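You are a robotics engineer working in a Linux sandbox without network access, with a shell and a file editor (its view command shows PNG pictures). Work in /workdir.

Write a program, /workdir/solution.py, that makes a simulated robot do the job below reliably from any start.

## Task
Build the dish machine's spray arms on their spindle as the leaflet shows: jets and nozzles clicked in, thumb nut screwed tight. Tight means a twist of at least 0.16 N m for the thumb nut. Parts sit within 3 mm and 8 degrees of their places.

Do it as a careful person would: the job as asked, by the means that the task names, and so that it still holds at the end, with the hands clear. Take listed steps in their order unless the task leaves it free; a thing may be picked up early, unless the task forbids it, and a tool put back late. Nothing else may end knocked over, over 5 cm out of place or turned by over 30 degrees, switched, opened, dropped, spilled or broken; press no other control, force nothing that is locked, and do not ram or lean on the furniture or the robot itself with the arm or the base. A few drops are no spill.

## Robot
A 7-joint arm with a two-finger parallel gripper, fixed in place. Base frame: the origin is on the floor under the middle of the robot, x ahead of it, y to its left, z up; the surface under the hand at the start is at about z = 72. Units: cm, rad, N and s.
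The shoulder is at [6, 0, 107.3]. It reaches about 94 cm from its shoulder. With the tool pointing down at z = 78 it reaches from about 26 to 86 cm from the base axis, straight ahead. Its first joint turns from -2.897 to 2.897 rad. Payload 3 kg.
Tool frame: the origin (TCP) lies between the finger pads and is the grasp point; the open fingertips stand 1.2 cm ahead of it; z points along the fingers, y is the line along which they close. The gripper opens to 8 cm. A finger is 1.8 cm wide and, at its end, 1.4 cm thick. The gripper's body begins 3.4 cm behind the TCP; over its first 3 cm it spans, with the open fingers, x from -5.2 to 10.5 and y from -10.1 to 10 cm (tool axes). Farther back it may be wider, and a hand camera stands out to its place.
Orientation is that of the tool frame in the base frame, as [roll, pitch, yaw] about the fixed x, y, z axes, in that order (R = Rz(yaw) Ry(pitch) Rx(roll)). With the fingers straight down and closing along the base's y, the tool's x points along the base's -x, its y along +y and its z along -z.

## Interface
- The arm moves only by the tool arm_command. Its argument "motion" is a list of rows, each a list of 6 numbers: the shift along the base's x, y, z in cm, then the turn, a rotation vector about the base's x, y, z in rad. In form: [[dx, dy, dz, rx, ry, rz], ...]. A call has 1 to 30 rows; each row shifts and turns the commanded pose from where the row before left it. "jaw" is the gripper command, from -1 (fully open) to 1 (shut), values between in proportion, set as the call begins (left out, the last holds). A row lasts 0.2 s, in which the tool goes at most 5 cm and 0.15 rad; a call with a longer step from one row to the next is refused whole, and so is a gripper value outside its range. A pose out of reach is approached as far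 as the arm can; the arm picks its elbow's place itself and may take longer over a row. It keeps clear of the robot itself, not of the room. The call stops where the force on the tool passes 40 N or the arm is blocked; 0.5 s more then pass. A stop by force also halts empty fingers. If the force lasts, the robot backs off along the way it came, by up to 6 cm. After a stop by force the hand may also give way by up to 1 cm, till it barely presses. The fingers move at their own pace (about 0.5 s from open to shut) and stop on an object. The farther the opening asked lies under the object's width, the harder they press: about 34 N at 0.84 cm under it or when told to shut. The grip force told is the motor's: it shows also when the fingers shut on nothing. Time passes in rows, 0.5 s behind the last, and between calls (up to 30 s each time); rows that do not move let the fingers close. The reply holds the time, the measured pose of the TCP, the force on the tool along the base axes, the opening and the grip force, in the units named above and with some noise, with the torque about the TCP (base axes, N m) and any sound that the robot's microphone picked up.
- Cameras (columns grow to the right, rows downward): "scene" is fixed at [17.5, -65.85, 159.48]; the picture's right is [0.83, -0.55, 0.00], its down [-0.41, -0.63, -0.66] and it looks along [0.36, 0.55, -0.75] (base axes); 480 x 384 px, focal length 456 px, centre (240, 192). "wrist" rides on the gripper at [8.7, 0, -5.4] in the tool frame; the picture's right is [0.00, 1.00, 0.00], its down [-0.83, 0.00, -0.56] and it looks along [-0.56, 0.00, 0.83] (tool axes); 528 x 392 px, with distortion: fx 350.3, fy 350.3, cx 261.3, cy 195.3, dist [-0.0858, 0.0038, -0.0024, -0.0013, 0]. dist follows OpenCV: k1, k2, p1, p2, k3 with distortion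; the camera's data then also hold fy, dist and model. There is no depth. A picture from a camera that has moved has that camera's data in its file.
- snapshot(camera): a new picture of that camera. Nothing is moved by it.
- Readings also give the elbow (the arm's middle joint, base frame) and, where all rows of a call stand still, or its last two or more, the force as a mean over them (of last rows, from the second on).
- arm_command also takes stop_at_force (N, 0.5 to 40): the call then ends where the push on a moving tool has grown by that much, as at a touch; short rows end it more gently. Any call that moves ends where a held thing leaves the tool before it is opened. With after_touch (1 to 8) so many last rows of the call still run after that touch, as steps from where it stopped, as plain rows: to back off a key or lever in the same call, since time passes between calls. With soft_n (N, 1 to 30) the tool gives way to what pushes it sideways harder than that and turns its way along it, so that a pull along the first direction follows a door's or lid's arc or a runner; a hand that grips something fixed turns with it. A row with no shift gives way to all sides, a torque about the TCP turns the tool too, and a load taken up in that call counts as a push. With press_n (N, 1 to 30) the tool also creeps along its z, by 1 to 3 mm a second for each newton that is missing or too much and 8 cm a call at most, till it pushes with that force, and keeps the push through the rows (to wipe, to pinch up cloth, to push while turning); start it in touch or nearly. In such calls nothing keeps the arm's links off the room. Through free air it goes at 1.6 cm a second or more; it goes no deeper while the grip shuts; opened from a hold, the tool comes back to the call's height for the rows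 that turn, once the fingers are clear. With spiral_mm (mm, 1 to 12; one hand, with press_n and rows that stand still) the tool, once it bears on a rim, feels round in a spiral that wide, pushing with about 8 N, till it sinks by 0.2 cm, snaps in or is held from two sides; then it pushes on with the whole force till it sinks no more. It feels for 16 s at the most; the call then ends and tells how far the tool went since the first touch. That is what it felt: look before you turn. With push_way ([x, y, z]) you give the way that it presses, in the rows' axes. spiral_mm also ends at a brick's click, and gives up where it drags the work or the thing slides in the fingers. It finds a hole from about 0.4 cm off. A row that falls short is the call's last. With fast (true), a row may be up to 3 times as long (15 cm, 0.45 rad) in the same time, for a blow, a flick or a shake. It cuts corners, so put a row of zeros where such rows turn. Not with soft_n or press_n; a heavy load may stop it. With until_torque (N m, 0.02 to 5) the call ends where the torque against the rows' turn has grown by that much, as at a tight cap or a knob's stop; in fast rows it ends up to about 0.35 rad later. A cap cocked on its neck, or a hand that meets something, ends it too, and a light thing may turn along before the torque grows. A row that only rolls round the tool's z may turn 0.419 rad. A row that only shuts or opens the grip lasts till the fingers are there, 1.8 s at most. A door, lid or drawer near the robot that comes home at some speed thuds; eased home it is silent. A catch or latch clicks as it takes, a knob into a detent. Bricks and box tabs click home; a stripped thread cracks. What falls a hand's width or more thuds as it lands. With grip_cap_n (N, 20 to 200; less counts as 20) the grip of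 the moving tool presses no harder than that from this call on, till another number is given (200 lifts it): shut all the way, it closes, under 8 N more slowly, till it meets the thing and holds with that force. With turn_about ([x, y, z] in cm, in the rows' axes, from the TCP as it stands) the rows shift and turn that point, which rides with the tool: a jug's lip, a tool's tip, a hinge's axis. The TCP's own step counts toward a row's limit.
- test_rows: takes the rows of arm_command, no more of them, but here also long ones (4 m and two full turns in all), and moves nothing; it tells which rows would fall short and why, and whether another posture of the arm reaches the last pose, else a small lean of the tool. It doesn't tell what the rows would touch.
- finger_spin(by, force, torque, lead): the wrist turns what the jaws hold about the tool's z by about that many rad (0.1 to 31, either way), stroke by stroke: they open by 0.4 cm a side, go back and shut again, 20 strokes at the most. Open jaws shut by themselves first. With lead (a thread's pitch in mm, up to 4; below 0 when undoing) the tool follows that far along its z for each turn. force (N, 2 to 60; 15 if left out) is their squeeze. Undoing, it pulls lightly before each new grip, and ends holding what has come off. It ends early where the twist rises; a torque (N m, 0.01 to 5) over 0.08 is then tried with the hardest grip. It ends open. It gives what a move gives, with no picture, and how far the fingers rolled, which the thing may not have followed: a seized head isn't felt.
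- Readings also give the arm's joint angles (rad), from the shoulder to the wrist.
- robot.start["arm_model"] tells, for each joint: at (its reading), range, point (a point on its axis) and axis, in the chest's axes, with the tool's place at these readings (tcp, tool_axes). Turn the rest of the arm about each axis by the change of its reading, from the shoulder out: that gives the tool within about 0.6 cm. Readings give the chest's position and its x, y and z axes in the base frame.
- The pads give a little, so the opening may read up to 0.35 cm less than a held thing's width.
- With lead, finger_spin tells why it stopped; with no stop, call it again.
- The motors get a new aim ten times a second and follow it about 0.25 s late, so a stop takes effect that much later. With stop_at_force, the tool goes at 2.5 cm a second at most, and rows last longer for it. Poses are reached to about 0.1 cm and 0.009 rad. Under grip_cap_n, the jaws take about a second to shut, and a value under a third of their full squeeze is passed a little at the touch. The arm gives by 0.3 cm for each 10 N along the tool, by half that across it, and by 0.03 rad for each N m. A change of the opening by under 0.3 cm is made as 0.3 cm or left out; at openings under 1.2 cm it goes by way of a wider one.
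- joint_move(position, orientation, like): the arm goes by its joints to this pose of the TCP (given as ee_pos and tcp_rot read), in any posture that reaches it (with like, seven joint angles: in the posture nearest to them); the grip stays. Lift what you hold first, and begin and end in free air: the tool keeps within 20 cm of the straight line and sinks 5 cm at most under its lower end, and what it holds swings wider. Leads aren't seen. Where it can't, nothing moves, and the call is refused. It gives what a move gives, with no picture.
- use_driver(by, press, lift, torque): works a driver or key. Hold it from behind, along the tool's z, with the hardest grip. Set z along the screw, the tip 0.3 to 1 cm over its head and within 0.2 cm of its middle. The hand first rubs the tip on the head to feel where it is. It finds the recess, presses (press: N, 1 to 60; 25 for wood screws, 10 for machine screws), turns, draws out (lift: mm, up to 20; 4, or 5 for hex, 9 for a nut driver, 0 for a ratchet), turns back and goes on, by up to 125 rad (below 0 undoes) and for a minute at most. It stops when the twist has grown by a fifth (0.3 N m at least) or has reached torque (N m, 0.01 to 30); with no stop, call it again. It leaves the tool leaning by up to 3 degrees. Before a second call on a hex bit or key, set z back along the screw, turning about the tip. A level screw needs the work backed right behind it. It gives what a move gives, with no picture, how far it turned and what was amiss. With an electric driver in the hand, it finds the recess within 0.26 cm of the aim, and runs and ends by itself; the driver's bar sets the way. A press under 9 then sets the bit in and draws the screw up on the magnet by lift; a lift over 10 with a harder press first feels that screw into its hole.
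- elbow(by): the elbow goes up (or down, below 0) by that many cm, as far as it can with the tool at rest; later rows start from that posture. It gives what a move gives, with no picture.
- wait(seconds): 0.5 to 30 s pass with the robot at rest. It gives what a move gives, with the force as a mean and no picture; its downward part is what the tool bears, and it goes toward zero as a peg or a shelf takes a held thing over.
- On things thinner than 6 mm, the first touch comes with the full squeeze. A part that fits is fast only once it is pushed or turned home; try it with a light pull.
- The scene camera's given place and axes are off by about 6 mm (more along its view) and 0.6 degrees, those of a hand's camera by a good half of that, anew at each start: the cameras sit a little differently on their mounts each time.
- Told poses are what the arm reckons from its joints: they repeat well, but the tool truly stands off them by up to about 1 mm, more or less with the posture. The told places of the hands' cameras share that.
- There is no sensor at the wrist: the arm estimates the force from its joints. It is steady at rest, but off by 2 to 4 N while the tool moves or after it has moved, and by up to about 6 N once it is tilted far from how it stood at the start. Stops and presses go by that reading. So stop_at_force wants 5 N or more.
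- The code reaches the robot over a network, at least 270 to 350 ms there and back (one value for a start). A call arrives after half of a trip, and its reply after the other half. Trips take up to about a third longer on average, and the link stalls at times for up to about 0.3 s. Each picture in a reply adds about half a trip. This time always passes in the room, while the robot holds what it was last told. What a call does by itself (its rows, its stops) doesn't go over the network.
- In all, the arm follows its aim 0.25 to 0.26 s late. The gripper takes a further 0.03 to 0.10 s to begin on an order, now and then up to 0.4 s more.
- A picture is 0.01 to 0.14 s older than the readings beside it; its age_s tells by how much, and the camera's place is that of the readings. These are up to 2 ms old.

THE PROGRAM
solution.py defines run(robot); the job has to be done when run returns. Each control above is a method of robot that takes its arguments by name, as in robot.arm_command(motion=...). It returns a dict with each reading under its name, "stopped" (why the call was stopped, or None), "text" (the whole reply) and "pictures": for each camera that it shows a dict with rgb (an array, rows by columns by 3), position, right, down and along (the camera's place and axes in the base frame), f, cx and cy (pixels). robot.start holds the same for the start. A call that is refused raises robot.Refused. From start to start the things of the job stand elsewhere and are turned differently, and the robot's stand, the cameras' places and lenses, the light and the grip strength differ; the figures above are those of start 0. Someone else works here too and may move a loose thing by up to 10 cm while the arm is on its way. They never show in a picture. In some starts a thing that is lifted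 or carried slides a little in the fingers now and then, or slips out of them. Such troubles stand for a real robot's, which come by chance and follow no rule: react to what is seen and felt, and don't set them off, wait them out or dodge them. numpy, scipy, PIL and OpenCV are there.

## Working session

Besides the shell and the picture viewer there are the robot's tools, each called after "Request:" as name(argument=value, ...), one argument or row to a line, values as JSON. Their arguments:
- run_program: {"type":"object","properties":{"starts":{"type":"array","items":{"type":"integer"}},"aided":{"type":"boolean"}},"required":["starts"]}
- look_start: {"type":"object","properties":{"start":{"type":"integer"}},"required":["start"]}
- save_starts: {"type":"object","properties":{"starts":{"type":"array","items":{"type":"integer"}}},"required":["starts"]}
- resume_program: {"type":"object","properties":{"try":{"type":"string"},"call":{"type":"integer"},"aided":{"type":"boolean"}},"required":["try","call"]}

Start 0 reads:
time: 0.0
ee_pos: [39.57, 24.27, 108.62]
tcp_rot: [-3.141, 0.002, -3.141]
contact_force: [0.0, 0.0, 0.0]
moment: [0.0, 0.0, 0.0]
finger_gap: 7.99
grasp_force: 0.0
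joint angles: [0.616, -0.419, 0.009, 2.464, 0.003, 1.096, 0.623]
elbow: [1.6, -3.02, 139.49]
chest position: [0.0, 0.01, 107.28]
chest axes: [[1.0, 0.0, 0.0], [0.0, 1.0, 0.0], [0.0, 0.0, 1.0]]
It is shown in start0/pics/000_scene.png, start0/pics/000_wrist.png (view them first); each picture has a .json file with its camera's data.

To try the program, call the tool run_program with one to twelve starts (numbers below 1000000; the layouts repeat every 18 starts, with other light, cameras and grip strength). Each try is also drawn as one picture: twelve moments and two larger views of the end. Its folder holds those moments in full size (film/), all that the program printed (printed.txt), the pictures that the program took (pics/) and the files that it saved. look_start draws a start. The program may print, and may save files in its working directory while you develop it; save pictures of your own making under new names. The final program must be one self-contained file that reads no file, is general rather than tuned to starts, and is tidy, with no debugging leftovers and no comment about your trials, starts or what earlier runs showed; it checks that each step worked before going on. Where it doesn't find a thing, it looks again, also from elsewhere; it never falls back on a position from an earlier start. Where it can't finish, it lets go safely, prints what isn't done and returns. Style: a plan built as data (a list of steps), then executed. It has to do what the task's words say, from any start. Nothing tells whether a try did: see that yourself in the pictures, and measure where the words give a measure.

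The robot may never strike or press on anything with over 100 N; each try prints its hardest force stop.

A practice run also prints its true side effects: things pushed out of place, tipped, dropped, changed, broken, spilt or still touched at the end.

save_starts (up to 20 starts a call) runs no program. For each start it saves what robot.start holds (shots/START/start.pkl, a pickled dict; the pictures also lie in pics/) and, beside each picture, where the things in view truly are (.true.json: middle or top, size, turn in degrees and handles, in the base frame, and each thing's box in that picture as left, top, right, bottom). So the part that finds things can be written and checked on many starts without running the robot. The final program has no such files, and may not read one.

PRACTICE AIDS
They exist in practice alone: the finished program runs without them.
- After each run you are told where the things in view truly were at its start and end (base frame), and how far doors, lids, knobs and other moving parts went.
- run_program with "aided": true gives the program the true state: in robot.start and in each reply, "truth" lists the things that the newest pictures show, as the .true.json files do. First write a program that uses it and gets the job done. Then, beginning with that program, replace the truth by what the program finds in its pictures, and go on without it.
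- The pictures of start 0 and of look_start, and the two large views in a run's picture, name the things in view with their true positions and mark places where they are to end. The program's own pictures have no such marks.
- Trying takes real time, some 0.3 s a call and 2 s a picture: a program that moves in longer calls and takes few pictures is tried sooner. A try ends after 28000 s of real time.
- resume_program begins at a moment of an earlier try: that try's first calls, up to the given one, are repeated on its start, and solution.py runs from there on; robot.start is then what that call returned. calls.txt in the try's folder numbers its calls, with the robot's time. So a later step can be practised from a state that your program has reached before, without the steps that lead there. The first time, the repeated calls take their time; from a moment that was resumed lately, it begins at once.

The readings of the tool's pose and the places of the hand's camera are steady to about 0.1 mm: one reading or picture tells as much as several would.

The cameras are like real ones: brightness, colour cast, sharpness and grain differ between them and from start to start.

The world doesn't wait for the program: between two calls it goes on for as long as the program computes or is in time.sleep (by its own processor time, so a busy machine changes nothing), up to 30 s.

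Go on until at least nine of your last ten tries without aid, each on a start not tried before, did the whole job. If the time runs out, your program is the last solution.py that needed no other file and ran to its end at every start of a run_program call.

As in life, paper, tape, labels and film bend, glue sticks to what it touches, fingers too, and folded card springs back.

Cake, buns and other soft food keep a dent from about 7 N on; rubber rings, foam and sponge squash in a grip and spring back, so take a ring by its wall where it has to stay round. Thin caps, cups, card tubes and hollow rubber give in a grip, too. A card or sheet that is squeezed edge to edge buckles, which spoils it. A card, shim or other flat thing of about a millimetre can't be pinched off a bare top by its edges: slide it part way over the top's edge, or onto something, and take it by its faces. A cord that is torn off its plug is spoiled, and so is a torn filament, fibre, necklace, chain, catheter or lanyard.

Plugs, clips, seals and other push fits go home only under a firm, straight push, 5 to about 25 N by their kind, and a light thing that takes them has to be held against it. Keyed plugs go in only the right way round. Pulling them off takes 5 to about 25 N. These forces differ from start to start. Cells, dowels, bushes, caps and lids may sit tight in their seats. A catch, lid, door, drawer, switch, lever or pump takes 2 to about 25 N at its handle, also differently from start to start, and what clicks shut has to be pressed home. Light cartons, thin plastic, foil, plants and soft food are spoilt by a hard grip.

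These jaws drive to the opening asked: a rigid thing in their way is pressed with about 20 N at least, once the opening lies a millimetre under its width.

```bash
cd /workdir && ls -laR . | head -50 && cat start0/pics/*.json; nproc; free -g; python3 -c "import cv2, scipy, numpy; print(cv2.__version__, scipy.__version__, numpy.__version__)"
```

```text
.:
total 16
drwxr-xr-x  4 agent agent 4096 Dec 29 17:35 .
drwxr-xr-x 22 root  root  4096 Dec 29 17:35 ..
drwxr-xr-x  2 agent agent 4096 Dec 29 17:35 pics
drwxr-xr-x  3 agent agent 4096 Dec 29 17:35 start0

./pics:
total 8
drwxr-xr-x 2 agent agent 4096 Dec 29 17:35 .
drwxr-xr-x 4 agent agent 4096 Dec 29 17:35 ..

./start0:
total 12
drwxr-xr-x 3 agent agent 4096 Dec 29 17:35 .
drwxr-xr-x 4 agent agent 4096 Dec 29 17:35 ..
drwxr-xr-x 2 agent agent 4096 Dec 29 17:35 pics

./start0/pics:
total 552
drwxr-xr-x 2 agent agent   4096 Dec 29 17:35 .
drwxr-xr-x 3 agent agent   4096 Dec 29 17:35 ..
-rw-r--r-- 1 agent agent    196 Jan  1  1970 000_scene.json
-rw-r--r-- 1 agent agent 279197 Jan  1  1970 000_scene.png
-rw-r--r-- 1 agent agent    269 Jan  1  1970 000_wrist.json
-rw-r--r-- 1 agent agent 265426 Jan  1  1970 000_wrist.png
{"position": [17.5, -65.85, 159.48], "right": [0.8349, -0.5504, 0.0], "down": [-0.4143, -0.6285, -0.6583], "along": [0.3623, 0.5496, -0.7528], "f": 456.3, "cx": 240.0, "cy": 192.0, "age_s": 0.122}{"position": [30.86, 24.25, 113.93], "right": [-0.0005, 1.0, 0.0], "down": [0.8267, 0.0005, 0.5628], "along": [0.5628, 0.0003, -0.8267], "f": 350.3, "cx": 261.3, "cy": 195.3, "fy": 350.3, "dist": [-0.0858, 0.0038, -0.0024, -0.0013, 0], "model": "radial", "age_s": 0.13}2
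               total        used        free      shared  buff/cache   available
Mem:               3           0           3           0           0           3
Swap:              0           0           0
4.12.0 1.16.1 2.3.5
```

View /workdir/start0/pics/000_scene.png

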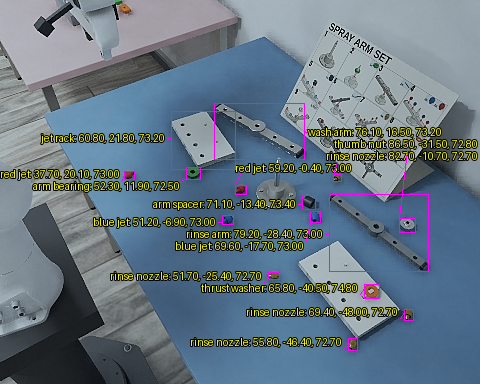

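View /workdir/start0/pics/000_wrist.png

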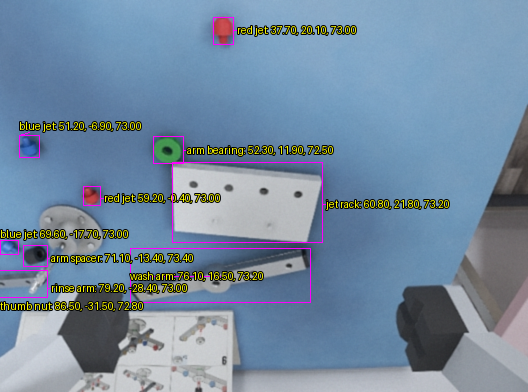

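Request:
save_starts(
  starts=[0,1,2,3,4,5,6,7,8,9,10,11,12,13,14,15,16,17],
)

```text
shots/0: start.pkl, pics/000_scene.true.json, pics/000_wrist.true.json
shots/1: start.pkl, pics/000_scene.true.json, pics/000_wrist.true.json
shots/2: start.pkl, pics/000_scene.true.json, pics/000_wrist.true.json
shots/3: start.pkl, pics/000_scene.true.json, pics/000_wrist.true.json
shots/4: start.pkl, pics/000_scene.true.json, pics/000_wrist.true.json
shots/5: start.pkl, pics/000_scene.true.json, pics/000_wrist.true.json
shots/6: start.pkl, pics/000_scene.true.json, pics/000_wrist.true.json
shots/7: start.pkl, pics/000_scene.true.json, pics/000_wrist.true.json
shots/8: start.pkl, pics/000_scene.true.json, pics/000_wrist.true.json
shots/9: start.pkl, pics/000_scene.true.json, pics/000_wrist.true.json
shots/10: start.pkl, pics/000_scene.true.json, pics/000_wrist.true.json
shots/11: start.pkl, pics/000_scene.true.json, pics/000_wrist.true.json
shots/12: start.pkl, pics/000_scene.true.json, pics/000_wrist.true.json
shots/13: start.pkl, pics/000_scene.true.json, pics/000_wrist.true.json
shots/14: start.pkl, pics/000_scene.true.json, pics/000_wrist.true.json
shots/15: start.pkl, pics/000_scene.true.json, pics/000_wrist.true.json
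shots/16: start.pkl, pics/000_scene.true.json, pics/000_wrist.true.json
shots/17: start.pkl, pics/000_scene.true.json, pics/000_wrist.true.json
```

```bash
cd /workdir && ls shots/0 shots/0/pics && cat shots/0/pics/000_scene.true.json && echo && python3 -c "
import pickle
s=pickle.load(open('shots/0/start.pkl','rb'))
for k,v in s.items():
    if k=='pictures':
        for c,p in v.items():
            print(c,{a:(b if a!='rgb' else b.shape) for a,b in p.items()})
    else: print(k,v)
"
```

```text
shots/0:
pics
start.pkl

shots/0/pics:
000_scene.json
000_scene.png
000_scene.true.json
000_wrist.json
000_wrist.png
000_wrist.true.json
{"time_s": 0.0, "things": [{"name": "arm bearing", "centre": [52.3, 11.9, 72.5], "size": [3.6, 3.6, 1.0], "yaw": 104.0, "tilt": 0, "foot_top_z": [72.0, 73.0], "box": [186, 167, 200, 179]}, {"name": "wash arm", "centre": [76.1, 16.5, 73.2], "size": [31.6, 4.8, 2.4], "yaw": -74.0, "tilt": 0, "foot_top_z": [72.0, 74.4], "box": [214, 103, 304, 159]}, {"name": "arm spacer", "centre": [71.1, -13.4, 73.4], "size": [2.8, 2.8, 2.2], "yaw": 20.0, "tilt": 90, "foot_top_z": [71.4, 75.3], "box": [302, 195, 315, 209]}, {"name": "rinse arm", "centre": [79.2, -28.4, 73.0], "size": [27.6, 3.6, 2.0], "yaw": -82.0, "tilt": 0, "foot_top_z": [72.0, 74.0], "box": [329, 194, 428, 271]}, {"name": "thrust washer", "centre": [65.8, -40.5, 74.8], "size": [3.0, 3.0, 0.4], "yaw": -92.0, "tilt": 0, "foot_top_z": [74.6, 75.0], "box": [364, 284, 379, 298]}, {"name": "red jet", "centre": [59.2, -0.4, 73.0], "size": [2.1, 2.1, 2.6], "yaw": 99.0, "tilt": 90, "foot_top_z": [71.8, 74.3], "box": [235, 185, 246, 194]}, {"name": "blue jet", "centre": [69.6, -17.7, 73.0], "size": [2.1, 2.1, 2.6], "yaw": -134.0, "tilt": 90, "foot_top_z": [72.0, 74.1], "box": [310, 211, 320, 222]}, {"name":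 "blue jet", "centre": [51.2, -6.9, 73.0], "size": [2.1, 2.1, 2.6], "yaw": 3.0, "tilt": 90, "foot_top_z": [72.0, 74.1], "box": [222, 215, 233, 224]}, {"name": "red jet", "centre": [37.7, 20.1, 73.0], "size": [2.1, 2.1, 2.6], "yaw": 179.0, "tilt": 90, "foot_top_z": [72.0, 74.1], "box": [124, 171, 134, 179]}, {"name": "rinse nozzle", "centre": [82.7, -10.7, 72.7], "size": [1.5, 1.5, 2.3], "yaw": -169.0, "tilt": 90, "foot_top_z": [72.0, 73.5], "box": [333, 174, 341, 181]}, {"name": "rinse nozzle", "centre": [51.7, -25.4, 72.7], "size": [1.5, 1.5, 2.3], "yaw": 150.0, "tilt": 90, "foot_top_z": [72.0, 73.5], "box": [268, 272, 279, 279]}, {"name": "rinse nozzle", "centre": [55.8, -46.4, 72.7], "size": [1.5, 1.5, 2.3], "yaw": 25.0, "tilt": 90, "foot_top_z": [72.0, 73.5], "box": [348, 338, 357, 350]}, {"name": "rinse nozzle", "centre": [69.4, -48.0, 72.7], "size": [1.5, 1.5, 2.3], "yaw": 120.0, "tilt": 90, "foot_top_z": [71.7, 73.8], "box": [404, 309, 413, 320]}, {"name": "thumb nut", "centre": [86.5, -31.5, 72.8], "size": [3.4, 3.4, 1.6], "yaw": -93.0, "tilt": 180, "foot_top_z": [72.0, 73.6], "box": [399, 218, 415, 232]}, {"name": "jet rack", "centre": [60.8, 21.8, 73.2], "size": [20.0, 11.0, 2.5], "yaw": -97.0, "tilt": 0, "foot_top_z": [72.0, 74.5], "box": [171, 111, 235, 169]}]}
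stopped None
text time: 0.0
ee_pos: [39.57, 24.27, 108.62]
tcp_rot: [-3.141, 0.002, -3.141]
contact_force: [0.0, 0.0, 0.0]
moment: [0.0, 0.0, 0.0]
finger_gap: 7.99
grasp_force: 0.0
joint angles: [0.616, -0.419, 0.009, 2.464, 0.003, 1.096, 0.623]
elbow: [1.6, -3.02, 139.49]
chest position: [0.0, 0.01, 107.28]
chest axes: [[1.0, 0.0, 0.0], [0.0, 1.0, 0.0], [0.0, 0.0, 1.0]]
time 0.0
ee_pos [39.57, 24.27, 108.62]
tcp_rot [-3.141, 0.002, -3.141]
contact_force [0.0, 0.0, 0.0]
moment [0.0, 0.0, 0.0]
finger_gap 7.99
grasp_force 0.0
joint angles [0.616, -0.419, 0.009, 2.464, 0.003, 1.096, 0.623]
elbow [1.6, -3.02, 139.49]
chest position [0.0, 0.01, 107.28]
chest axes [[1.0, 0.0, 0.0], [0.0, 1.0, 0.0], [0.0, 0.0, 1.0]]
scene {'position': array([ 17.5 , -65.85, 159.48]), 'right': array([ 0.8349, -0.5504,  0.    ]), 'down': array([-0.4143, -0.6285, -0.6583]), 'along': array([ 0.3623,  0.5496, -0.7528]), 'f': 456.3, 'cx': 240.0, 'cy': 192.0, 'age_s': 0.122, 'rgb': (384, 480, 3)}
wrist {'position': array([ 30.86,  24.25, 113.93]), 'right': array([-5.e-04,  1.e+00,  0.e+00]), 'down': array([8.267e-01, 5.000e-04, 5.628e-01]), 'along': array([ 5.628e-01,  3.000e-04, -8.267e-01]), 'f': 350.3, 'cx': 261.3, 'cy': 195.3, 'fy': 350.3, 'dist': array([-0.0858,  0.0038, -0.0024, -0.0013,  0.    ]), 'model': 'radial', 'age_s': 0.13, 'rgb': (392, 528, 3)}
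arm_model {'at': [0.61697, -0.4194, 0.00838, 2.4644, 0.00297, 1.09572, 0.62343], 'range': [[-2.86234, 2.86234], [-1.72788, 1.72788], [-2.86234, 2.86234], [0.10472, 3.03687], [-2.86234, 2.86234], [-0.57596, 3.12414], [-3.64774, 2.07694]], 'point': [[6.0, 0.0, 0.0], [6.0, 0.0, 0.0], [-4.49, -7.44, 28.86], [1.61, -3.03, 32.22], [32.4, 19.12, 22.02], [32.4, 19.12, 22.02], [39.56, 24.26, 11.33]], 'axis': [[0.0, 0.0, 1.0], [-0.5785, 0.8157, 0.0], [-0.3321, -0.2355, 0.9134], [-0.5848, 0.8112, -0.0034], [0.7226, 0.5189, -0.4567], [-0.5836, 0.812, -0.0007], [0.001, -0.0002, -1.0]], 'slides': [False, False, False, False, False, False, False], 'tcp': [39.57, 24.26, 1.33], 'tool_axes': [[-1.0, 0.0003, -0.001], [0.0003, 1.0, -0.0002], [0.001, -0.0002, -1.0]]}
```

```bash
cd /workdir && mkdir -p tmp && python3 -c "
import pickle,cv2,numpy as np
ims=[]
for i in range(18):
    s=pickle.load(open(f'shots/{i}/start.pkl','rb'))
    im=s['pictures']['scene']['rgb'][:,:,::-1].copy()
    cv2.putText(im,str(i),(5,25),0,0.9,(0,0,255),2)
    ims.append(im)
    print(i,im.shape,s['ee_pos'],s['tcp_rot'],s['pictures']['scene']['position'],s['pictures']['scene']['f'],s['pictures']['wrist']['rgb'].shape,s['pictures']['wrist']['f'],s['chest position'])
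cv2.imwrite('tmp/a.png',np.vstack([np.hstack(ims[j*3:j*3+3]) for j in range(3)]))
cv2.imwrite('tmp/b.png',np.vstack([np.hstack(ims[j*3:j*3+3]) for j in range(3,6)]))
"
```

```text
0 (384, 480, 3) [39.57, 24.27, 108.62] [-3.141, 0.002, -3.141] [ 17.5  -65.85 159.48] 456.3 (392, 528, 3) 350.3 [0.0, 0.01, 107.28]
1 (384, 480, 3) [33.37, -18.07, 112.79] [3.141, 0.0, 3.141] [ 63.45  22.89 153.07] 483.3 (392, 528, 3) 350.3 [0.01, -0.01, 107.32]
2 (384, 480, 3) [33.86, 26.31, 110.96] [-3.142, 0.0, 3.142] [ 27.09 -55.9  169.38] 439.5 (392, 528, 3) 350.3 [0.01, 0.0, 107.3]
3 (384, 480, 3) [34.89, -23.39, 110.97] [-3.142, 0.0, -3.141] [ -0.92  50.95 191.55] 527.5 (392, 528, 3) 350.3 [0.02, -0.01, 107.3]
4 (384, 480, 3) [39.4, 10.32, 111.5] [-3.141, -0.002, 3.141] [ 20.12 -59.09 174.61] 471.0 (392, 528, 3) 350.3 [-0.02, -0.01, 107.27]
5 (384, 480, 3) [39.53, 20.28, 105.74] [-3.141, 0.0, 3.141] [ 38.89 -77.67 165.35] 477.4 (392, 528, 3) 350.3 [-0.0, 0.0, 107.29]
6 (384, 480, 3) [21.02, 49.17, 112.69] [3.142, 0.0, -3.14] [ 56.3  -19.07 166.85] 449.1 (392, 528, 3) 350.3 [0.02, -0.01, 107.3]
7 (384, 480, 3) [-8.27, -51.73, 106.04] [3.14, 0.0, -3.14] [ 50.25  12.69 168.52] 438.1 (392, 528, 3) 350.3 [-0.0, 0.01, 107.28]
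8 (384, 480, 3) [34.83, 31.25, 109.13] [-3.141, 0.0, 3.141] [ 18.64 -52.89 163.57] 362.6 (392, 528, 3) 350.3 [-0.01, 0.0, 107.33]
9 (384, 480, 3) [39.06, 40.11, 104.19] [-3.141, 0.0, -3.141] [ 50.41  -6.89 167.07] 481.8 (392, 528, 3) 350.3 [-0.01, 0.0, 107.31]
10 (384, 480, 3) [43.73, 32.87, 113.58] [3.141, 0.0, 3.14] [ 75.17 -21.78 160.5 ] 389.2 (392, 528, 3) 350.3 [0.0, -0.01, 107.29]
11 (384, 480, 3) [36.8, -15.83, 111.47] [3.142, 0.0, -3.142] [ 34.05 -52.83 168.01] 500.3 (392, 528, 3) 350.3 [0.0, 0.01, 107.29]
12 (384, 480, 3) [38.91, 28.97, 104.47] [3.141, 0.0, 3.14] [ 34.05 -45.24 162.61] 379.1 (392, 528, 3) 350.3 [-0.0, -0.01, 107.29]
13 (384, 480, 3) [24.8, 40.6, 105.92] [3.142, 0.0, 3.141] [ 49.49 -29.98 155.56] 452.1 (392, 528, 3) 350.3 [0.01, -0.01, 107.31]
14 (384, 480, 3) [45.58, 1.63, 106.73] [-3.141, 0.0, 3.142] [  4.92 -60.83 155.79] 506.4 (392, 528, 3) 350.3 [0.0, -0.02, 107.29]
15 (384, 480, 3) [36.17, -31.06, 106.51] [3.14, 0.0, 3.14] [ 14.66  49.   164.51] 521.1 (392, 528, 3) 350.3 [0.0, -0.02, 107.31]
16 (384, 480, 3) [42.65, -26.83, 111.55] [-3.142, 0.0, -3.142] [  2.66 -76.92 143.22] 527.5 (392, 528, 3) 350.3 [0.0, 0.01, 107.3]
17 (384, 480, 3) [55.08, -4.27, 111.51] [3.142, 0.0, 3.141] [-37.23  55.37 141.15] 410.1 (392, 528, 3) 350.3 [-0.0, 0.0, 107.27]
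```

View /workdir/tmp/a.png

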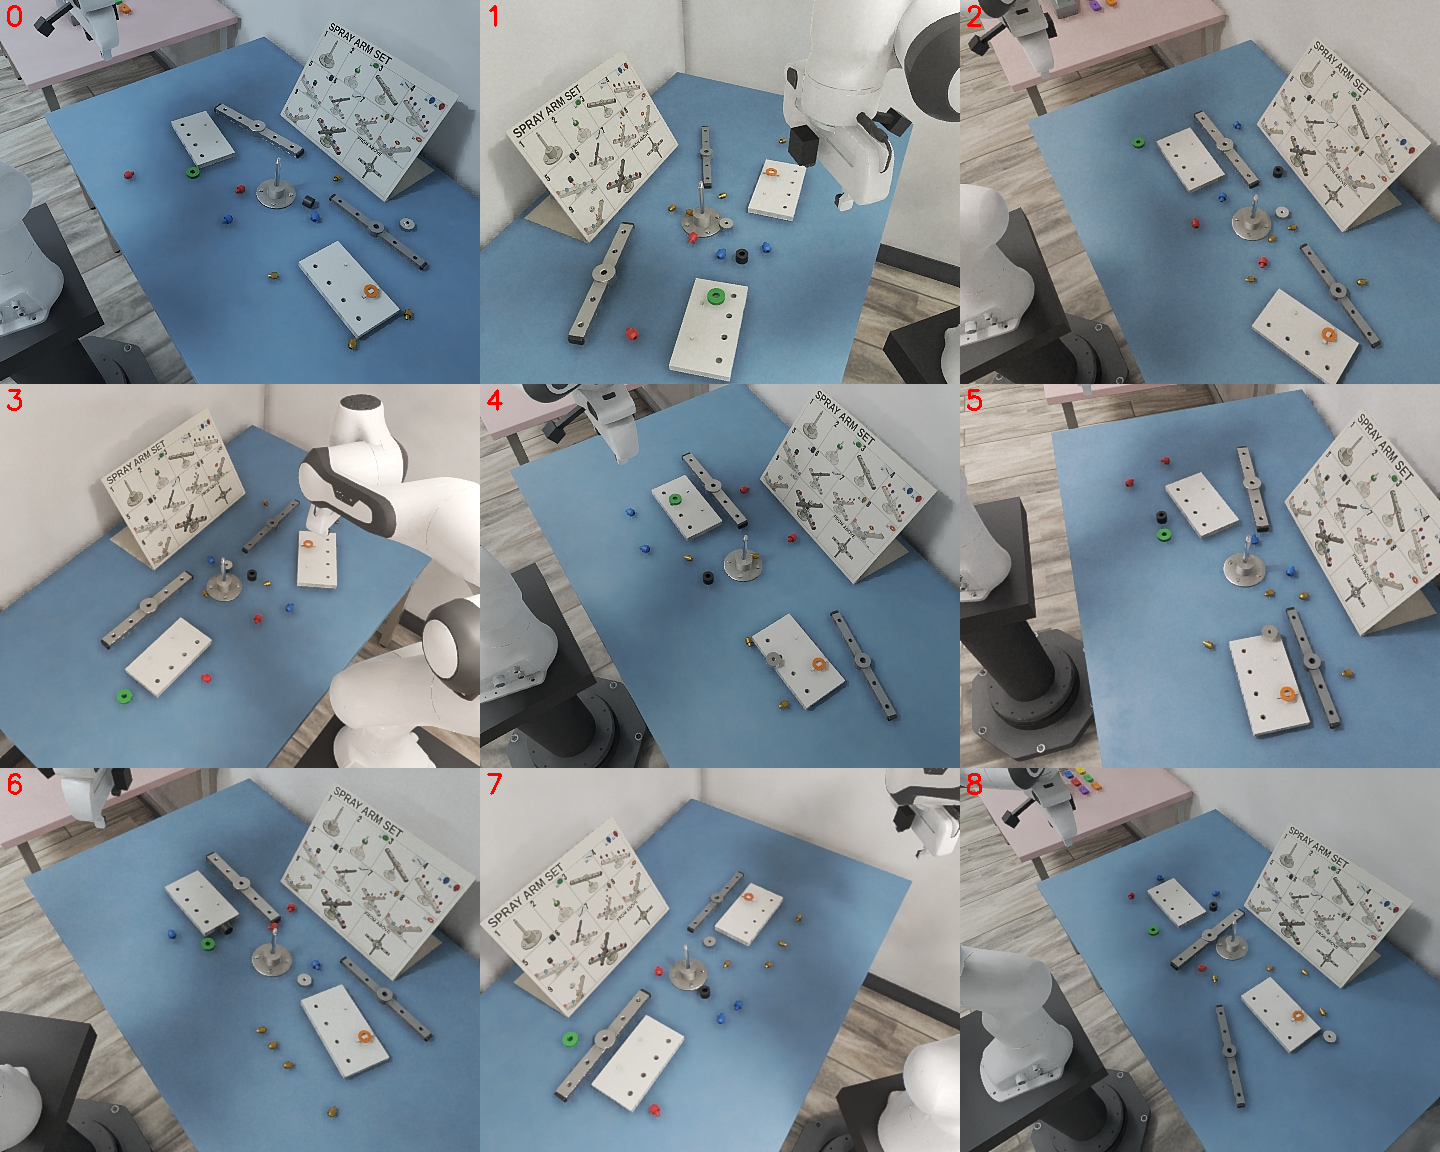

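View /workdir/tmp/b.png

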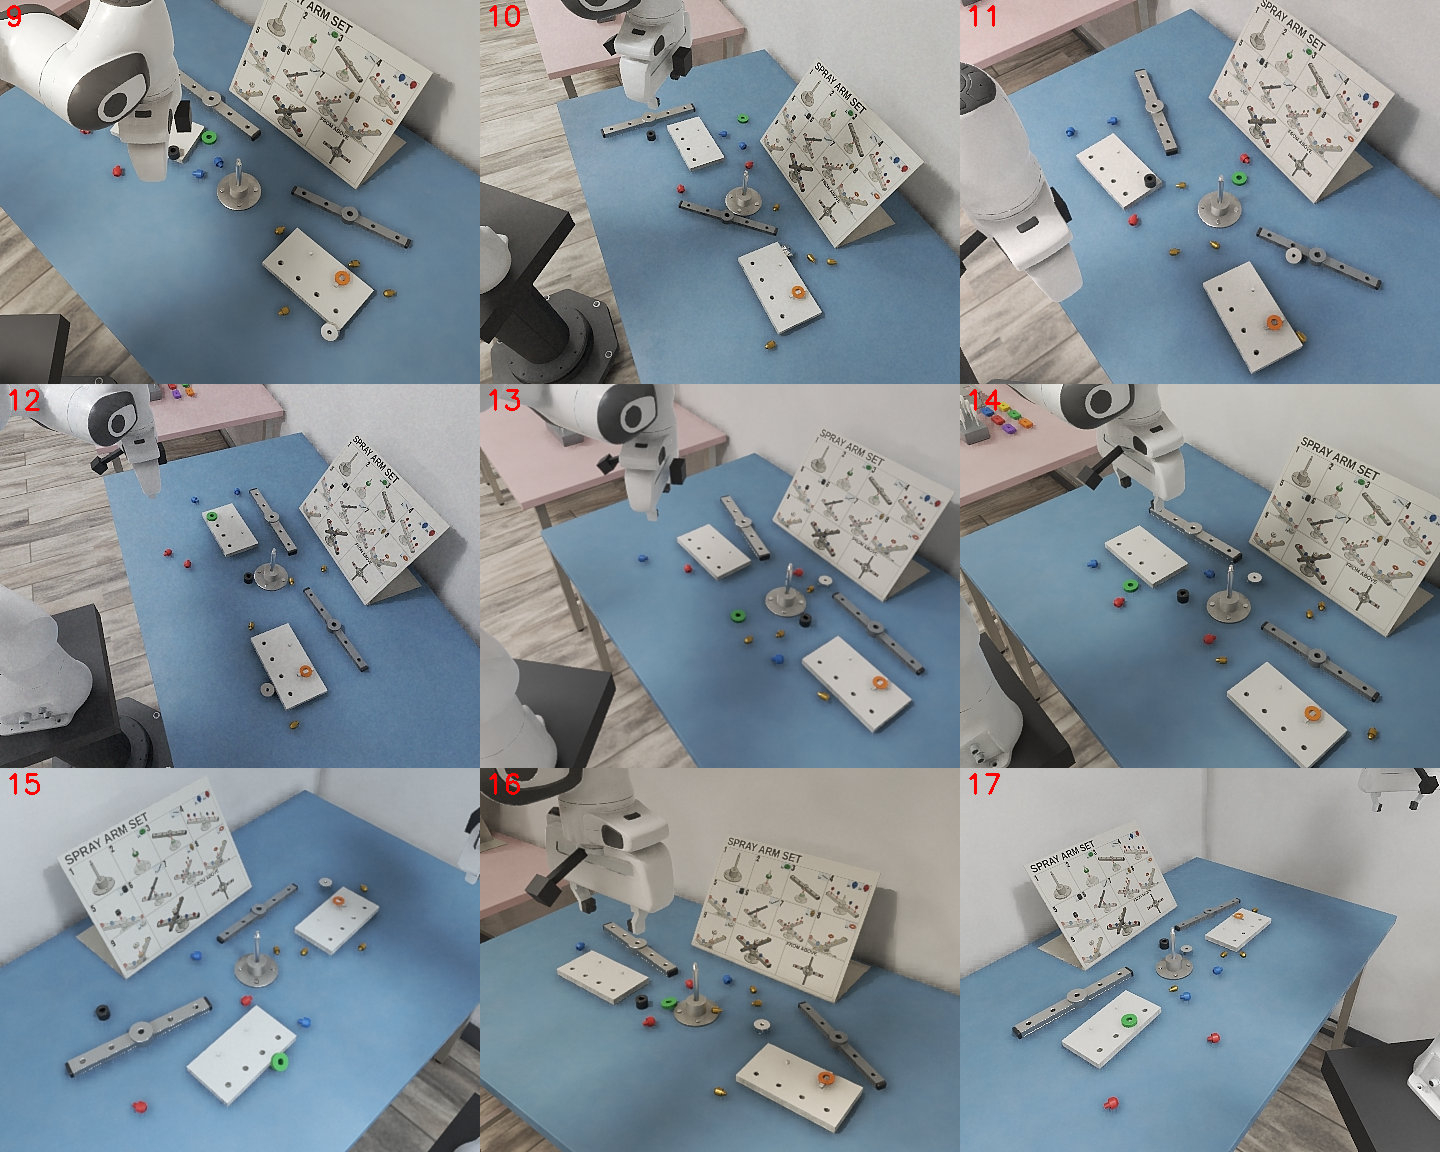

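```bash
cd /workdir && cat > tmp/tab.py <<'E'
import json,collections
D=collections.defaultdict(list)
for i in range(18):
    seen={}
    for c in ('scene','wrist'):
        for t in json.load(open(f'shots/{i}/pics/000_{c}.true.json'))['things']:
            seen[(t['name'],tuple(t['centre']))]=t
    for t in seen.values(): D[t['name']].append((i,t))
for n,l in D.items():
    print(n,l[0][1]['size'],len(l), set(k for i,t in l for k in t))
    print('  '+' | '.join(f"{i}:{t['centre'][0]:.0f},{t['centre'][1]:.0f},{t['centre'][2]} y{t['yaw']:.0f} t{t['tilt']}" for i,t in l))
E
python3 tmp/tab.py
```

```text
arm bearing [3.6, 3.6, 1.0] 18 {'box', 'size', 'yaw', 'tilt', 'name', 'centre', 'foot_top_z'}
  0:52,12,72.5 y104 t0 | 1:44,-32,74.4 y-48 t0 | 2:53,28,72.5 y-112 t0 | 3:58,25,72.5 y139 t0 | 4:57,21,74.4 y101 t0 | 5:50,-0,72.5 y-12 t0 | 6:38,48,72.5 y70 t0 | 7:74,-40,72.5 y-56 t0 | 8:50,19,72.5 y116 t0 | 9:44,65,72.5 y-53 t0 | 10:47,75,72.5 y-6 t0 | 11:86,-2,72.5 y83 t0 | 12:57,42,74.4 y-72 t0 | 13:40,43,72.5 y28 t0 | 14:48,14,72.5 y1 t0 | 15:46,8,73.5 y-125 t42 | 16:70,-10,72.8 y-160 t9 | 17:31,62,74.4 y14 t0
wash arm [31.6, 4.8, 2.4] 18 {'box', 'size', 'yaw', 'tilt', 'name', 'centre', 'foot_top_z'}
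  0:76,16,73.2 y-74 t0 | 1:64,-46,73.2 y59 t0 | 2:73,14,73.2 y-89 t0 | 3:72,3,73.2 y88 t0 | 4:68,20,73.2 y-90 t0 | 5:77,10,73.2 y81 t0 | 6:44,69,73.2 y135 t0 | 7:65,-37,73.2 y-135 t0 | 8:63,6,73.2 y-170 t0 | 9:45,76,73.2 y135 t0 | 10:19,63,73.2 y45 t0 | 11:83,29,73.2 y-110 t0 | 12:76,35,73.2 y92 t0 | 13:37,78,73.2 y120 t0 | 14:73,19,73.2 y-84 t0 | 15:70,24,73.2 y-103 t0 | 16:82,13,73.2 y78 t0 | 17:41,74,73.2 y-53 t0
arm spacer [2.8, 2.8, 2.2] 18 {'box', 'size', 'yaw', 'tilt', 'name', 'centre', 'foot_top_z'}
  0:71,-13,73.4 y20 t90 | 1:35,-41,73.1 y50 t0 | 2:82,-1,73.1 y-102 t0 | 3:58,-24,73.1 y74 t0 | 4:52,-5,73.1 y7 t0 | 5:51,5,73.1 y178 t180 | 6:42,54,73.4 y44 t90 | 7:40,-44,73.1 y-114 t0 | 8:72,16,73.1 y-65 t0 | 9:36,59,75.0 y-33 t0 | 10:23,56,73.1 y13 t0 | 11:68,9,75.0 y-5 t0 | 12:60,15,73.1 y14 t0 | 13:56,44,73.1 y-166 t0 | 14:55,3,73.1 y157 t0 | 15:80,26,73.1 y-60 t0 | 16:66,-5,73.1 y101 t0 | 17:62,52,73.1 y14 t0
rinse arm [27.6, 3.6, 2.0] 18 {'box', 'size', 'yaw', 'tilt', 'name', 'centre', 'foot_top_z'}
  0:79,-28,73.0 y-82 t0 | 1:30,-79,73.0 y-108 t0 | 2:73,-36,73.0 y-92 t0 | 3:66,-43,73.0 y-90 t0 | 4:70,-43,73.0 y-102 t0 | 5:72,-43,73.0 y-93 t0 | 6:82,40,73.0 y-44 t0 | 7:30,-74,73.0 y-137 t0 | 8:44,-28,73.0 y64 t0 | 9:75,43,73.0 y149 t0 | 10:56,36,73.0 y-179 t0 | 11:85,-29,73.0 y-67 t0 | 12:75,-8,73.0 y-84 t0 | 13:72,44,73.0 y131 t0 | 14:65,-29,73.0 y-84 t0 | 15:79,-20,73.0 y90 t0 | 16:81,-45,73.0 y-117 t0 | 17:78,36,73.0 y124 t0
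thrust washer [3.0, 3.0, 0.4] 18 {'box', 'size', 'yaw', 'tilt', 'name', 'centre', 'foot_top_z'}
  0:66,-40,74.8 y-92 t0 | 1:17,-64,74.8 y-127 t0 | 2:65,-43,74.8 y-67 t0 | 3:52,-43,74.8 y-56 t0 | 4:60,-38,74.8 y-88 t0 | 5:64,-49,74.8 y-94 t0 | 6:77,27,74.8 y-58 t0 | 7:21,-72,74.8 y-136 t0 | 8:65,-31,74.8 y-90 t0 | 9:72,28,74.8 y-45 t0 | 10:79,21,74.8 y-45 t0 | 11:67,-34,74.8 y-101 t0 | 12:62,-17,74.8 y-87 t0 | 13:72,28,74.8 y-45 t0 | 14:53,-37,74.8 y-91 t0 | 15:66,-35,74.8 y-87 t0 | 16:69,-49,74.8 y-89 t0 | 17:72,28,74.8 y-45 t0
red jet [2.1, 2.1, 2.6] 36 {'box', 'size', 'yaw', 'tilt', 'name', 'centre', 'foot_top_z'}
  0:59,-0,73.0 y99 t90 | 0:38,20,73.0 y179 t90 | 1:62,-30,73.0 y113 t90 | 1:43,-50,73.0 y47 t58 | 2:54,-4,73.0 y-108 t90 | 2:62,-22,73.0 y46 t90 | 3:46,9,73.0 y-165 t90 | 3:47,-13,73.0 y-71 t90 | 4:76,15,73.0 y166 t90 | 4:77,-6,73.0 y13 t90 | 5:46,20,73.0 y-139 t90 | 5:57,26,73.0 y-21 t90 | 6:58,63,73.0 y80 t90 | 6:54,56,73.0 y-73 t90 | 7:50,-54,73.0 y90 t90 | 7:57,-18,73.0 y-69 t90 | 8:51,37,73.0 y42 t90 | 8:54,-2,73.0 y149 t90 | 9:14,67,73.0 y145 t90 | 9:23,55,73.0 y-92 t90 | 10:40,40,73.0 y-55 t90 | 10:56,56,73.0 y-113 t90 | 11:90,1,73.0 y86 t90 | 11:59,4,73.0 y-142 t90 | 12:45,27,73.0 y-112 t90 | 12:40,33,73.0 y25 t90 | 13:25,57,73.0 y-64 t90 | 13:54,60,73.0 y15 t90 | 14:43,11,73.0 y-171 t90 | 14:52,-11,73.0 y162 t90 | 15:58,33,73.0 y-153 t90 | 15:62,2,73.0 y85 t90 | 16:62,-11,73.0 y-22 t90 | 16:78,-9,73.0 y-96 t90 | 17:11,65,73.0 y-70 t90 | 17:24,44,73.0 y-85 t90
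blue jet [2.1, 2.1, 2.6] 36 {'box', 'size', 'yaw', 'tilt', 'name', 'centre', 'foot_top_z'}
  0:70,-18,73.0 y-134 t90 | 0:51,-7,73.0 y3 t90 | 1:29,-41,73.0 y79 t90 | 1:39,-43,73.0 y39 t90 | 2:81,20,73.0 y87 t90 | 2:64,-1,73.0 y46 t90 | 3:43,-22,73.0 y88 t90 | 3:71,-21,73.0 y168 t90 | 4:42,12,73.0 y-48 t90 | 4:44,25,73.0 y-64 t90 | 5:72,-8,73.3 y141 t132 | 5:77,-20,73.0 y-133 t90 | 6:28,50,73.0 y-51 t90 | 6:66,46,73.0 y119 t90 | 7:38,-36,73.0 y66 t90 | 7:33,-39,73.0 y-130 t90 | 8:64,39,73.0 y125 t90 | 8:76,21,73.0 y175 t90 | 9:47,57,73.0 y118 t90 | 9:42,54,73.0 y-8 t90 | 10:44,65,73.0 y14 t90 | 10:51,63,73.0 y-40 t90 | 11:61,35,73.0 y43 t90 | 11:72,32,73.0 y-27 t90 | 12:55,53,73.0 y132 t90 | 12:70,52,73.0 y76 t90 | 13:12,59,73.0 y-167 t90 | 13:51,32,73.0 y7 t90 | 14:65,4,73.0 y-69 t90 | 14:46,26,73.0 y-24 t90 | 15:79,1,73.0 y-135 t90 | 15:49,-3,73.0 y-149 t90 | 16:85,-14,73.0 y-123 t90 | 16:74,25,73.0 y-167 t90 | 17:38,48,73.0 y-89 t90 | 17:48,39,73.0 y109 t90
rinse nozzle [1.5, 1.5, 2.3] 72 {'box', 'size', 'yaw', 'tilt', 'name', 'centre', 'foot_top_z'}
  0:83,-11,72.7 y-169 t90 | 0:52,-25,72.7 y150 t90 | 0:56,-46,72.7 y25 t90 | 0:69,-48,72.7 y120 t90 | 1:41,-58,73.3 y116 t90 | 1:45,-62,72.7 y-147 t90 | 1:7,-78,72.7 y15 t90 | 1:32,-61,72.7 y10 t90 | 2:58,-24,72.7 y162 t90 | 2:80,-37,72.7 y-16 t90 | 2:68,-18,72.7 y12 t90 | 2:75,-17,72.7 y166 t90 | 3:64,-11,72.7 y61 t90 | 3:73,-50,72.7 y151 t90 | 3:53,-24,72.7 y61 t90 | 3:51,-58,72.7 y144 t90 | 4:50,3,72.7 y129 t90 | 4:65,-6,73.3 y131 t90 | 4:49,-41,72.7 y179 t90 | 4:50,-25,72.7 y164 t90 | 5:77,-27,72.7 y19 t90 | 5:52,-33,72.7 y134 t90 | 5:78,-47,72.7 y-179 t90 | 5:70,-24,72.7 y-157 t90 | 6:61,19,72.7 y25 t90 | 6:58,23,72.7 y41 t90 | 6:55,26,72.7 y-159 t90 | 6:71,11,72.7 y57 t90 | 7:22,-49,72.7 y32 t90 | 7:32,-52,72.7 y39 t90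 | 7:16,-55,72.7 y142 t90 | 7:8,-62,72.7 y47 t90 | 8:55,-8,72.7 y-125 t90 | 8:71,-14,72.7 y0 t90 | 8:78,-21,72.7 y-86 t90 | 8:73,-34,72.7 y71 t90 | 9:75,32,72.7 y-170 t90 | 9:60,22,72.7 y-156 t90 | 9:81,25,72.7 y10 t90 | 9:60,40,72.7 y32 t90 | 10:80,32,72.7 y-38 t90 | 10:85,32,72.7 y14 t90 | 10:68,44,72.7 y-103 t90 | 10:76,8,72.7 y-133 t90 | 11:74,5,72.7 y148 t90 | 11:70,-13,72.7 y104 t90 | 11:62,-9,72.7 y-26 t90 | 11:70,-39,72.7 y86 t90 | 12:55,0,72.7 y-126 t90 | 12:82,11,72.7 y-131 t90 | 12:55,-27,72.7 y13 t90 | 12:71,10,72.7 y-111 t90 | 13:57,55,72.7 y-120 t90 | 13:44,36,72.7 y54 t90 | 13:51,39,72.7 y-132 t90 | 13:60,24,72.7 y156 t90 | 14:77,-20,72.7 y-142 t90 | 14:73,-20,72.7 y42 t90 | 14:59,-46,72.7 y-164 t90 | 14:50,-16,72.7 y136 t90 | 15:62,-18,72.7 y-80 t90 | 15:54,-28,72.7 y93 t90 | 15:67,-13,72.7 y142 t90 | 15:66,-45,72.7 y-19 t90 | 16:56,-35,72.7 y-74 t90 | 16:86,-21,72.7 y54 t90 | 16:82,-25,72.7 y134 t90 | 16:74,-20,73.3 y34 t90 | 17:78,21,72.7 y-57 t90 | 17:42,51,72.7 y113 t90 | 17:55,36,72.7 y-55 t90 | 17:54,30,72.7 y19 t90
thumb nut [3.4, 3.4, 1.6] 18 {'box', 'size', 'yaw', 'tilt', 'name', 'centre', 'foot_top_z'}
  0:86,-32,72.8 y-93 t180 | 1:35,-51,72.9 y12 t6 | 2:75,-13,72.8 y170 t0 | 3:66,-22,72.8 y-12 t0 | 4:52,-32,74.7 y40 t0 | 5:66,-35,74.7 y33 t0 | 6:63,41,72.8 y-89 t0 | 7:35,-60,72.8 y-121 t0 | 8:68,-40,72.8 y-30 t0 | 9:68,18,73.4 y-8 t43 | 10:74,31,73.4 y-117 t43 | 11:81,-25,73.2 y6 t32 | 12:52,-18,72.8 y-29 t0 | 13:61,58,72.8 y17 t0 | 14:72,-4,72.8 y-162 t0 | 15:74,-39,72.8 y-28 t0 | 16:75,-31,72.8 y-3 t0 | 17:58,46,72.8 y159 t0
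jet rack [20.0, 11.0, 2.5] 9 {'box', 'size', 'yaw', 'tilt', 'name', 'centre', 'foot_top_z'}
  0:61,22,73.2 y-97 t0 | 1:47,-27,73.2 y-122 t0 | 4:58,18,73.2 y-90 t0 | 5:62,7,73.2 y-77 t0 | 6:34,62,73.2 y-45 t0 | 9:32,67,73.2 y-27 t0 | 12:61,36,73.2 y-86 t0 | 13:30,65,73.2 y-45 t0 | 14:58,20,73.2 y-90 t0
nozzle rack [20.0, 11.0, 2.6] 3 {'box', 'size', 'yaw', 'tilt', 'name', 'centre', 'foot_top_z'}
  3:47,-41,73.3 y-56 t0 | 9:67,29,73.3 y-45 t0 | 15:63,-31,73.3 y-87 t0
```

```bash
cd /workdir && pip list 2>/dev/null | head -40; which gcc g++ cc; cat > tmp/px.py <<'E'
import pickle,numpy as np,sys
s=pickle.load(open('shots/0/start.pkl','rb'))
p=s['pictures']['scene']
def ray(u,v): 
    d=p['along']+p['right']*(u-p['cx'])/p['f']+p['down']*(v-p['cy'])/p['f']; return d
for u,v in [(281,111),(391,202),(275,193),(430,172)]:
    d=ray(u,v); print(p['position']+d*(72-p['position'][2])/d[2])
E
python3 tmp/px.py
```

```text
[87.77413794 18.29704545 72.        ]
[ 89.2771207  -25.52231973  72.        ]
[66.84327493 -7.16159843 72.        ]
[105.48259008 -23.80269193  72.        ]which: no gcc in (/usr/local/sbin:/usr/local/bin:/usr/sbin:/usr/bin:/sbin:/bin)
which: no g++ in (/usr/local/sbin:/usr/local/bin:/usr/sbin:/usr/bin:/sbin:/bin)
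which: no cc in (/usr/local/sbin:/usr/local/bin:/usr/sbin:/usr/bin:/sbin:/bin)
```

```bash
cd /workdir && cat > tmp/lib0.py <<'E'
import numpy as np, pickle, math
from scipy.spatial.transform import Rotation as Rot
DOWN=np.diag([-1.,1,-1])
def rv(v): return Rot.from_rotvec(v).as_matrix()
class B:
    def __init__(s,robot):
        s.r=robot; s.last=robot.start; s.n=0
        s.p,s.R=s.meas()
    def meas(s): return np.array(s.last['ee_pos'],float),Rot.from_euler('xyz',s.last['tcp_rot']).as_matrix()
    def rows(s,p,R,step=5,turn=0.15):
        d=np.array(p)-s.p; w=Rot.from_matrix(R@s.R.T).as_rotvec()
        n=max(1,math.ceil(max(np.linalg.norm(d)/step,np.linalg.norm(w)/turn)*1.01))
        return [[float(x) for x in np.r_[d,w]/n]]*n
    def go(s,p,R=None,step=5,turn=.15,**k):
        R=s.R if R is None else R
        rows=s.rows(p,R,step,turn)
        for i in range(0,len(rows),30):
            s.last=s.r.arm_command(motion=rows[i:i+30],**k)
        s.p,s.R=s.meas()
        print('go',np.round(p,2),'->',s.p,np.round(Rot.from_matrix(R@s.R.T).as_rotvec(),4),s.last['stopped'],s.last['contact_force'],s.last['finger_gap'],s.last['time'],list(s.last.get('pictures',{})))
        return s.last
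    def jaw(s,j,**k):
        s.last=s.r.arm_command(motion=[[0]*6],jaw=j,**k); s.p,s.R=s.meas()
        print('jaw',j,s.last['finger_gap'],s.last['grasp_force'],s.last['time'])
    def snap(s,name,cam='wrist'):
        r=s.r.snapshot(camera=cam)
        pickle.dump(dict(pic=r['pictures'][cam],p=s.p,R=s.R,truth=r.get('truth'),gap=s.last['finger_gap']),open(name+'.pkl','wb'))
        return r
def tool(yaw=0,pitch=0): return rv([0,0,yaw])@rv([0,-pitch,0])@DOWN
CAM=np.array([8.7,0,-5.4]); AL=np.array([-.56,0,.83])
def aim(target,R,dist): return np.array(target)-R@(CAM+AL*dist)
E
cat tmp/lib0.py > solution.py; cat >> solution.py <<'E'
def run(robot):
    b=B(robot)
    print([m for m in dir(robot) if not m.startswith('_')])
    R=tool(0,0.45)
    b.go(aim([96,-4,85],R,42),R); print(b.last['text']); print(b.last.keys()); r=b.snap('l0'); print(r.keys(), r['text'])
    for k,(y,x,z) in enumerate([(8,99,90),(-4,99,90),(-16,99,90),(-16,92,79),(-4,92,79),(8,92,79)]):
        b.go(aim([x,y,z],R,23),R); b.snap('l%d'%(k+1))
    R=tool(0,0)
    b.go([60,0,100],R)
    for k,(t,d) in enumerate([([66.8,-7.2,77],22),([76,16.5,74],24),([76,-28,74],24),([59.2,-.4,73],14),([51.7,-25.4,73],13),([65.8,-40.5,75],14),([52.3,11.9,73],13),([60.8,21.8,74],20)]):
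        p=aim(t,R,d)
        b.go([b.p[0],b.p[1],92],R);b.go([p[0],p[1],92],R);b.go(p,R); b.snap('p%d'%k)
    b.go([b.p[0],b.p[1],92],R)
E
```

```text
(no output)
```

Request:
run_program(
  starts=[0],
  aided=true,
)

```text
start 0: the program ran to its end; ended at 66 s after 48 calls; force stops 0; side effects: none; picture: runs/002_start0/film.png
truly, at the start (base frame, cm): arm bearing middle [52.3, 11.9, 72.5], turned 104.0 degrees; wash arm middle [76.1, 16.5, 73.2], turned -74.0 degrees; arm spacer middle [71.1, -13.4, 73.4], turned 20.0 degrees; rinse arm middle [79.2, -28.4, 73.0], turned -82.0 degrees; thrust washer middle [65.8, -40.5, 74.8], turned -92.0 degrees; red jet middle [59.2, -0.4, 73.0], turned 99.0 degrees; blue jet middle [69.6, -17.7, 73.0], turned -134.0 degrees; blue jet middle [51.2, -6.9, 73.0], turned 3.0 degrees; red jet middle [37.7, 20.1, 73.0], turned 179.0 degrees; rinse nozzle middle [82.7, -10.7, 72.7], turned -169.0 degrees; rinse nozzle middle [51.7, -25.4, 72.7], turned 150.0 degrees; rinse nozzle middle [55.8, -46.4, 72.7], turned 25.0 degrees; rinse nozzle middle [69.4, -48.0, 72.7], turned 120.0 degrees; thumb nut middle [86.5, -31.5, 72.8], turned -93.0 degrees; jet rack middle [60.8, 21.8, 73.2], turned -97.0 degrees
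truly, at the end (base frame, cm): arm bearing middle [52.3, 11.9, 72.5], turned 104.0 degrees; wash arm middle [76.1, 16.5, 73.2], turned -74.0 degrees; arm spacer middle [71.1, -13.4, 73.4], turned 20.0 degrees; rinse arm middle [79.2, -28.4, 73.0], turned -82.0 degrees; thrust washer middle [65.8, -40.5, 74.8], turned -92.0 degrees; red jet middle [59.2, -0.4, 73.0], turned 99.0 degrees; blue jet middle [69.6, -17.7, 73.0], turned -134.0 degrees; blue jet middle [51.2, -6.9, 73.0], turned 3.0 degrees; red jet middle [37.7, 20.1, 73.0], turned 179.0 degrees; rinse nozzle middle [82.7, -10.7, 72.7], turned -169.0 degrees; rinse nozzle middle [51.7, -25.4, 72.7], turned 150.0 degrees; rinse nozzle middle [55.8, -46.4, 72.7], turned 25.0 degrees; rinse nozzle middle [69.4, -48.0, 72.7], turned 120.0 degrees; thumb nut middle [86.5, -31.5, 72.8], turned -93.0 degrees; jet rack middle [60.8, 21.8, 73.2], turned -97.0 degrees
-7.2  89.86] -> [63.16 -7.35 89.89] [ 0.0016 -0.002  -0.0016] None [0.1, 1.7, 0.2] 7.99 23.2 []
go [63.16 -7.35 92.  ] -> [63.15 -7.21 92.01] [ 0.0036 -0.      0.0056] None [0.4, 0.7, -0.9] 7.99 24.8 []
go [71.26 16.5  92.  ] -> [71.26 16.3  92.01] [ 0.0004  0.002  -0.0004] None [0.0, 0.6, -0.3] 7.99 27.5 []
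go [71.26 16.5  88.52] -> [71.25 16.68 88.5 ] [ 0.0004  0.002  -0.0004] None [-0.8, -1.8, 0.6] 7.99 29.2 []
go [71.25 16.68 92.  ] -> [71.17 16.66 91.97] [ 0.0004  0.002  -0.0004] None [1.3, -0.9, -0.1] 7.99 30.7 []
go [ 71.26 -28.    92.  ] -> [ 71.27 -28.09  92.  ] [-0.0036 -0.     -0.0016] None [0.8, -0.4, 0.4] 7.99 33.6 []
go [ 71.26 -28.    88.52] -> [ 71.27 -28.01  88.57] [-0.0016  0.001  -0.0016] None [1.5, 0.2, 0.2] 7.99 34.6 []
go [ 71.27 -28.01  92.  ] -> [ 71.29 -27.91  92.01] [ 0.0016 -0.005  -0.0016] None [1.0, -0.1, 0.6] 7.99 36.1 []
go [60.06 -0.4  92.  ] -> [60.11 -0.57 91.96] [ 0.0016 -0.003  -0.0004] None [0.0, 0.6, -0.5] 7.99 39.1 []
go [60.06 -0.4  79.22] -> [60.   -0.26 79.16] [ 0.0006  0.007  -0.0004] None [-0.5, -0.6, 0.2] 7.99 41.2 []
go [60.   -0.26 92.  ] -> [59.98 -0.23 92.03] [ 0.0016  0.     -0.0016] None [0.8, 1.4, -1.6] 7.99 43.1 []
go [ 53.12 -25.4   92.  ] -> [ 53.21 -25.45  91.99] [-0.0016  0.      0.0036] None [1.0, -0.1, -1.1] 7.99 45.1 []
go [ 53.12 -25.4   78.39] -> [ 53.16 -25.3   78.38] [-0.0016 -0.002   0.0036] None [-0.4, 0.5, -0.8] 7.99 46.5 []
go [ 53.16 -25.3   92.  ] -> [ 53.07 -25.33  91.96] [ 0.0004  0.004  -0.0016] None [0.0, 1.0, -0.7] 7.99 48.4 []
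go [ 66.66 -40.5   92.  ] -> [ 66.66 -40.49  91.98] [ 0.0016 -0.007  -0.0036] None [0.2, 0.7, 0.5] 7.99 50.4 []
go [ 66.66 -40.5   81.22] -> [ 66.73 -40.47  81.31] [-0.0004  0.003   0.0066] None [-0.8, -0.2, 0.0] 7.99 51.9 []
go [ 66.73 -40.47  92.  ] -> [ 66.69 -40.44  91.93] [-0.0016  0.002  -0.0036] None [1.4, 0.9, -1.6] 7.99 53.7 []
go [53.72 11.9  92.  ] -> [53.79 11.68 92.08] [-0.0036 -0.002   0.0016] None [0.5, 1.1, -0.4] 7.99 57.5 []
go [53.72 11.9  78.39] -> [53.63 12.03 78.39] [ 0.0016 -0.      0.0004] None [1.0, -0.8, 1.3] 7.99 59.6 []
go [53.63 12.03 92.  ] -> [53.61 12.02 92.06] [0.0016 0.002  0.0004] None [0.6, 1.0, -0.7] 7.99 61.5 []
go [58.3 21.8 92. ] -> [58.31 21.84 91.93] [ 0.0056 -0.002   0.0006] None [-0.9, 1.0, 0.1] 7.99 62.9 []
go [58.3 21.8 85.2] -> [58.32 21.82 85.21] [-0.0056  0.002   0.0004] None [-1.1, 0.3, 1.1] 7.99 64.0 []
go [58.32 21.82 92.  ] -> [58.25 21.74 92.  ] [-0.0016 -0.     -0.0016] None [-0.2, 1.5, -0.2] 7.99 65.7 []
```

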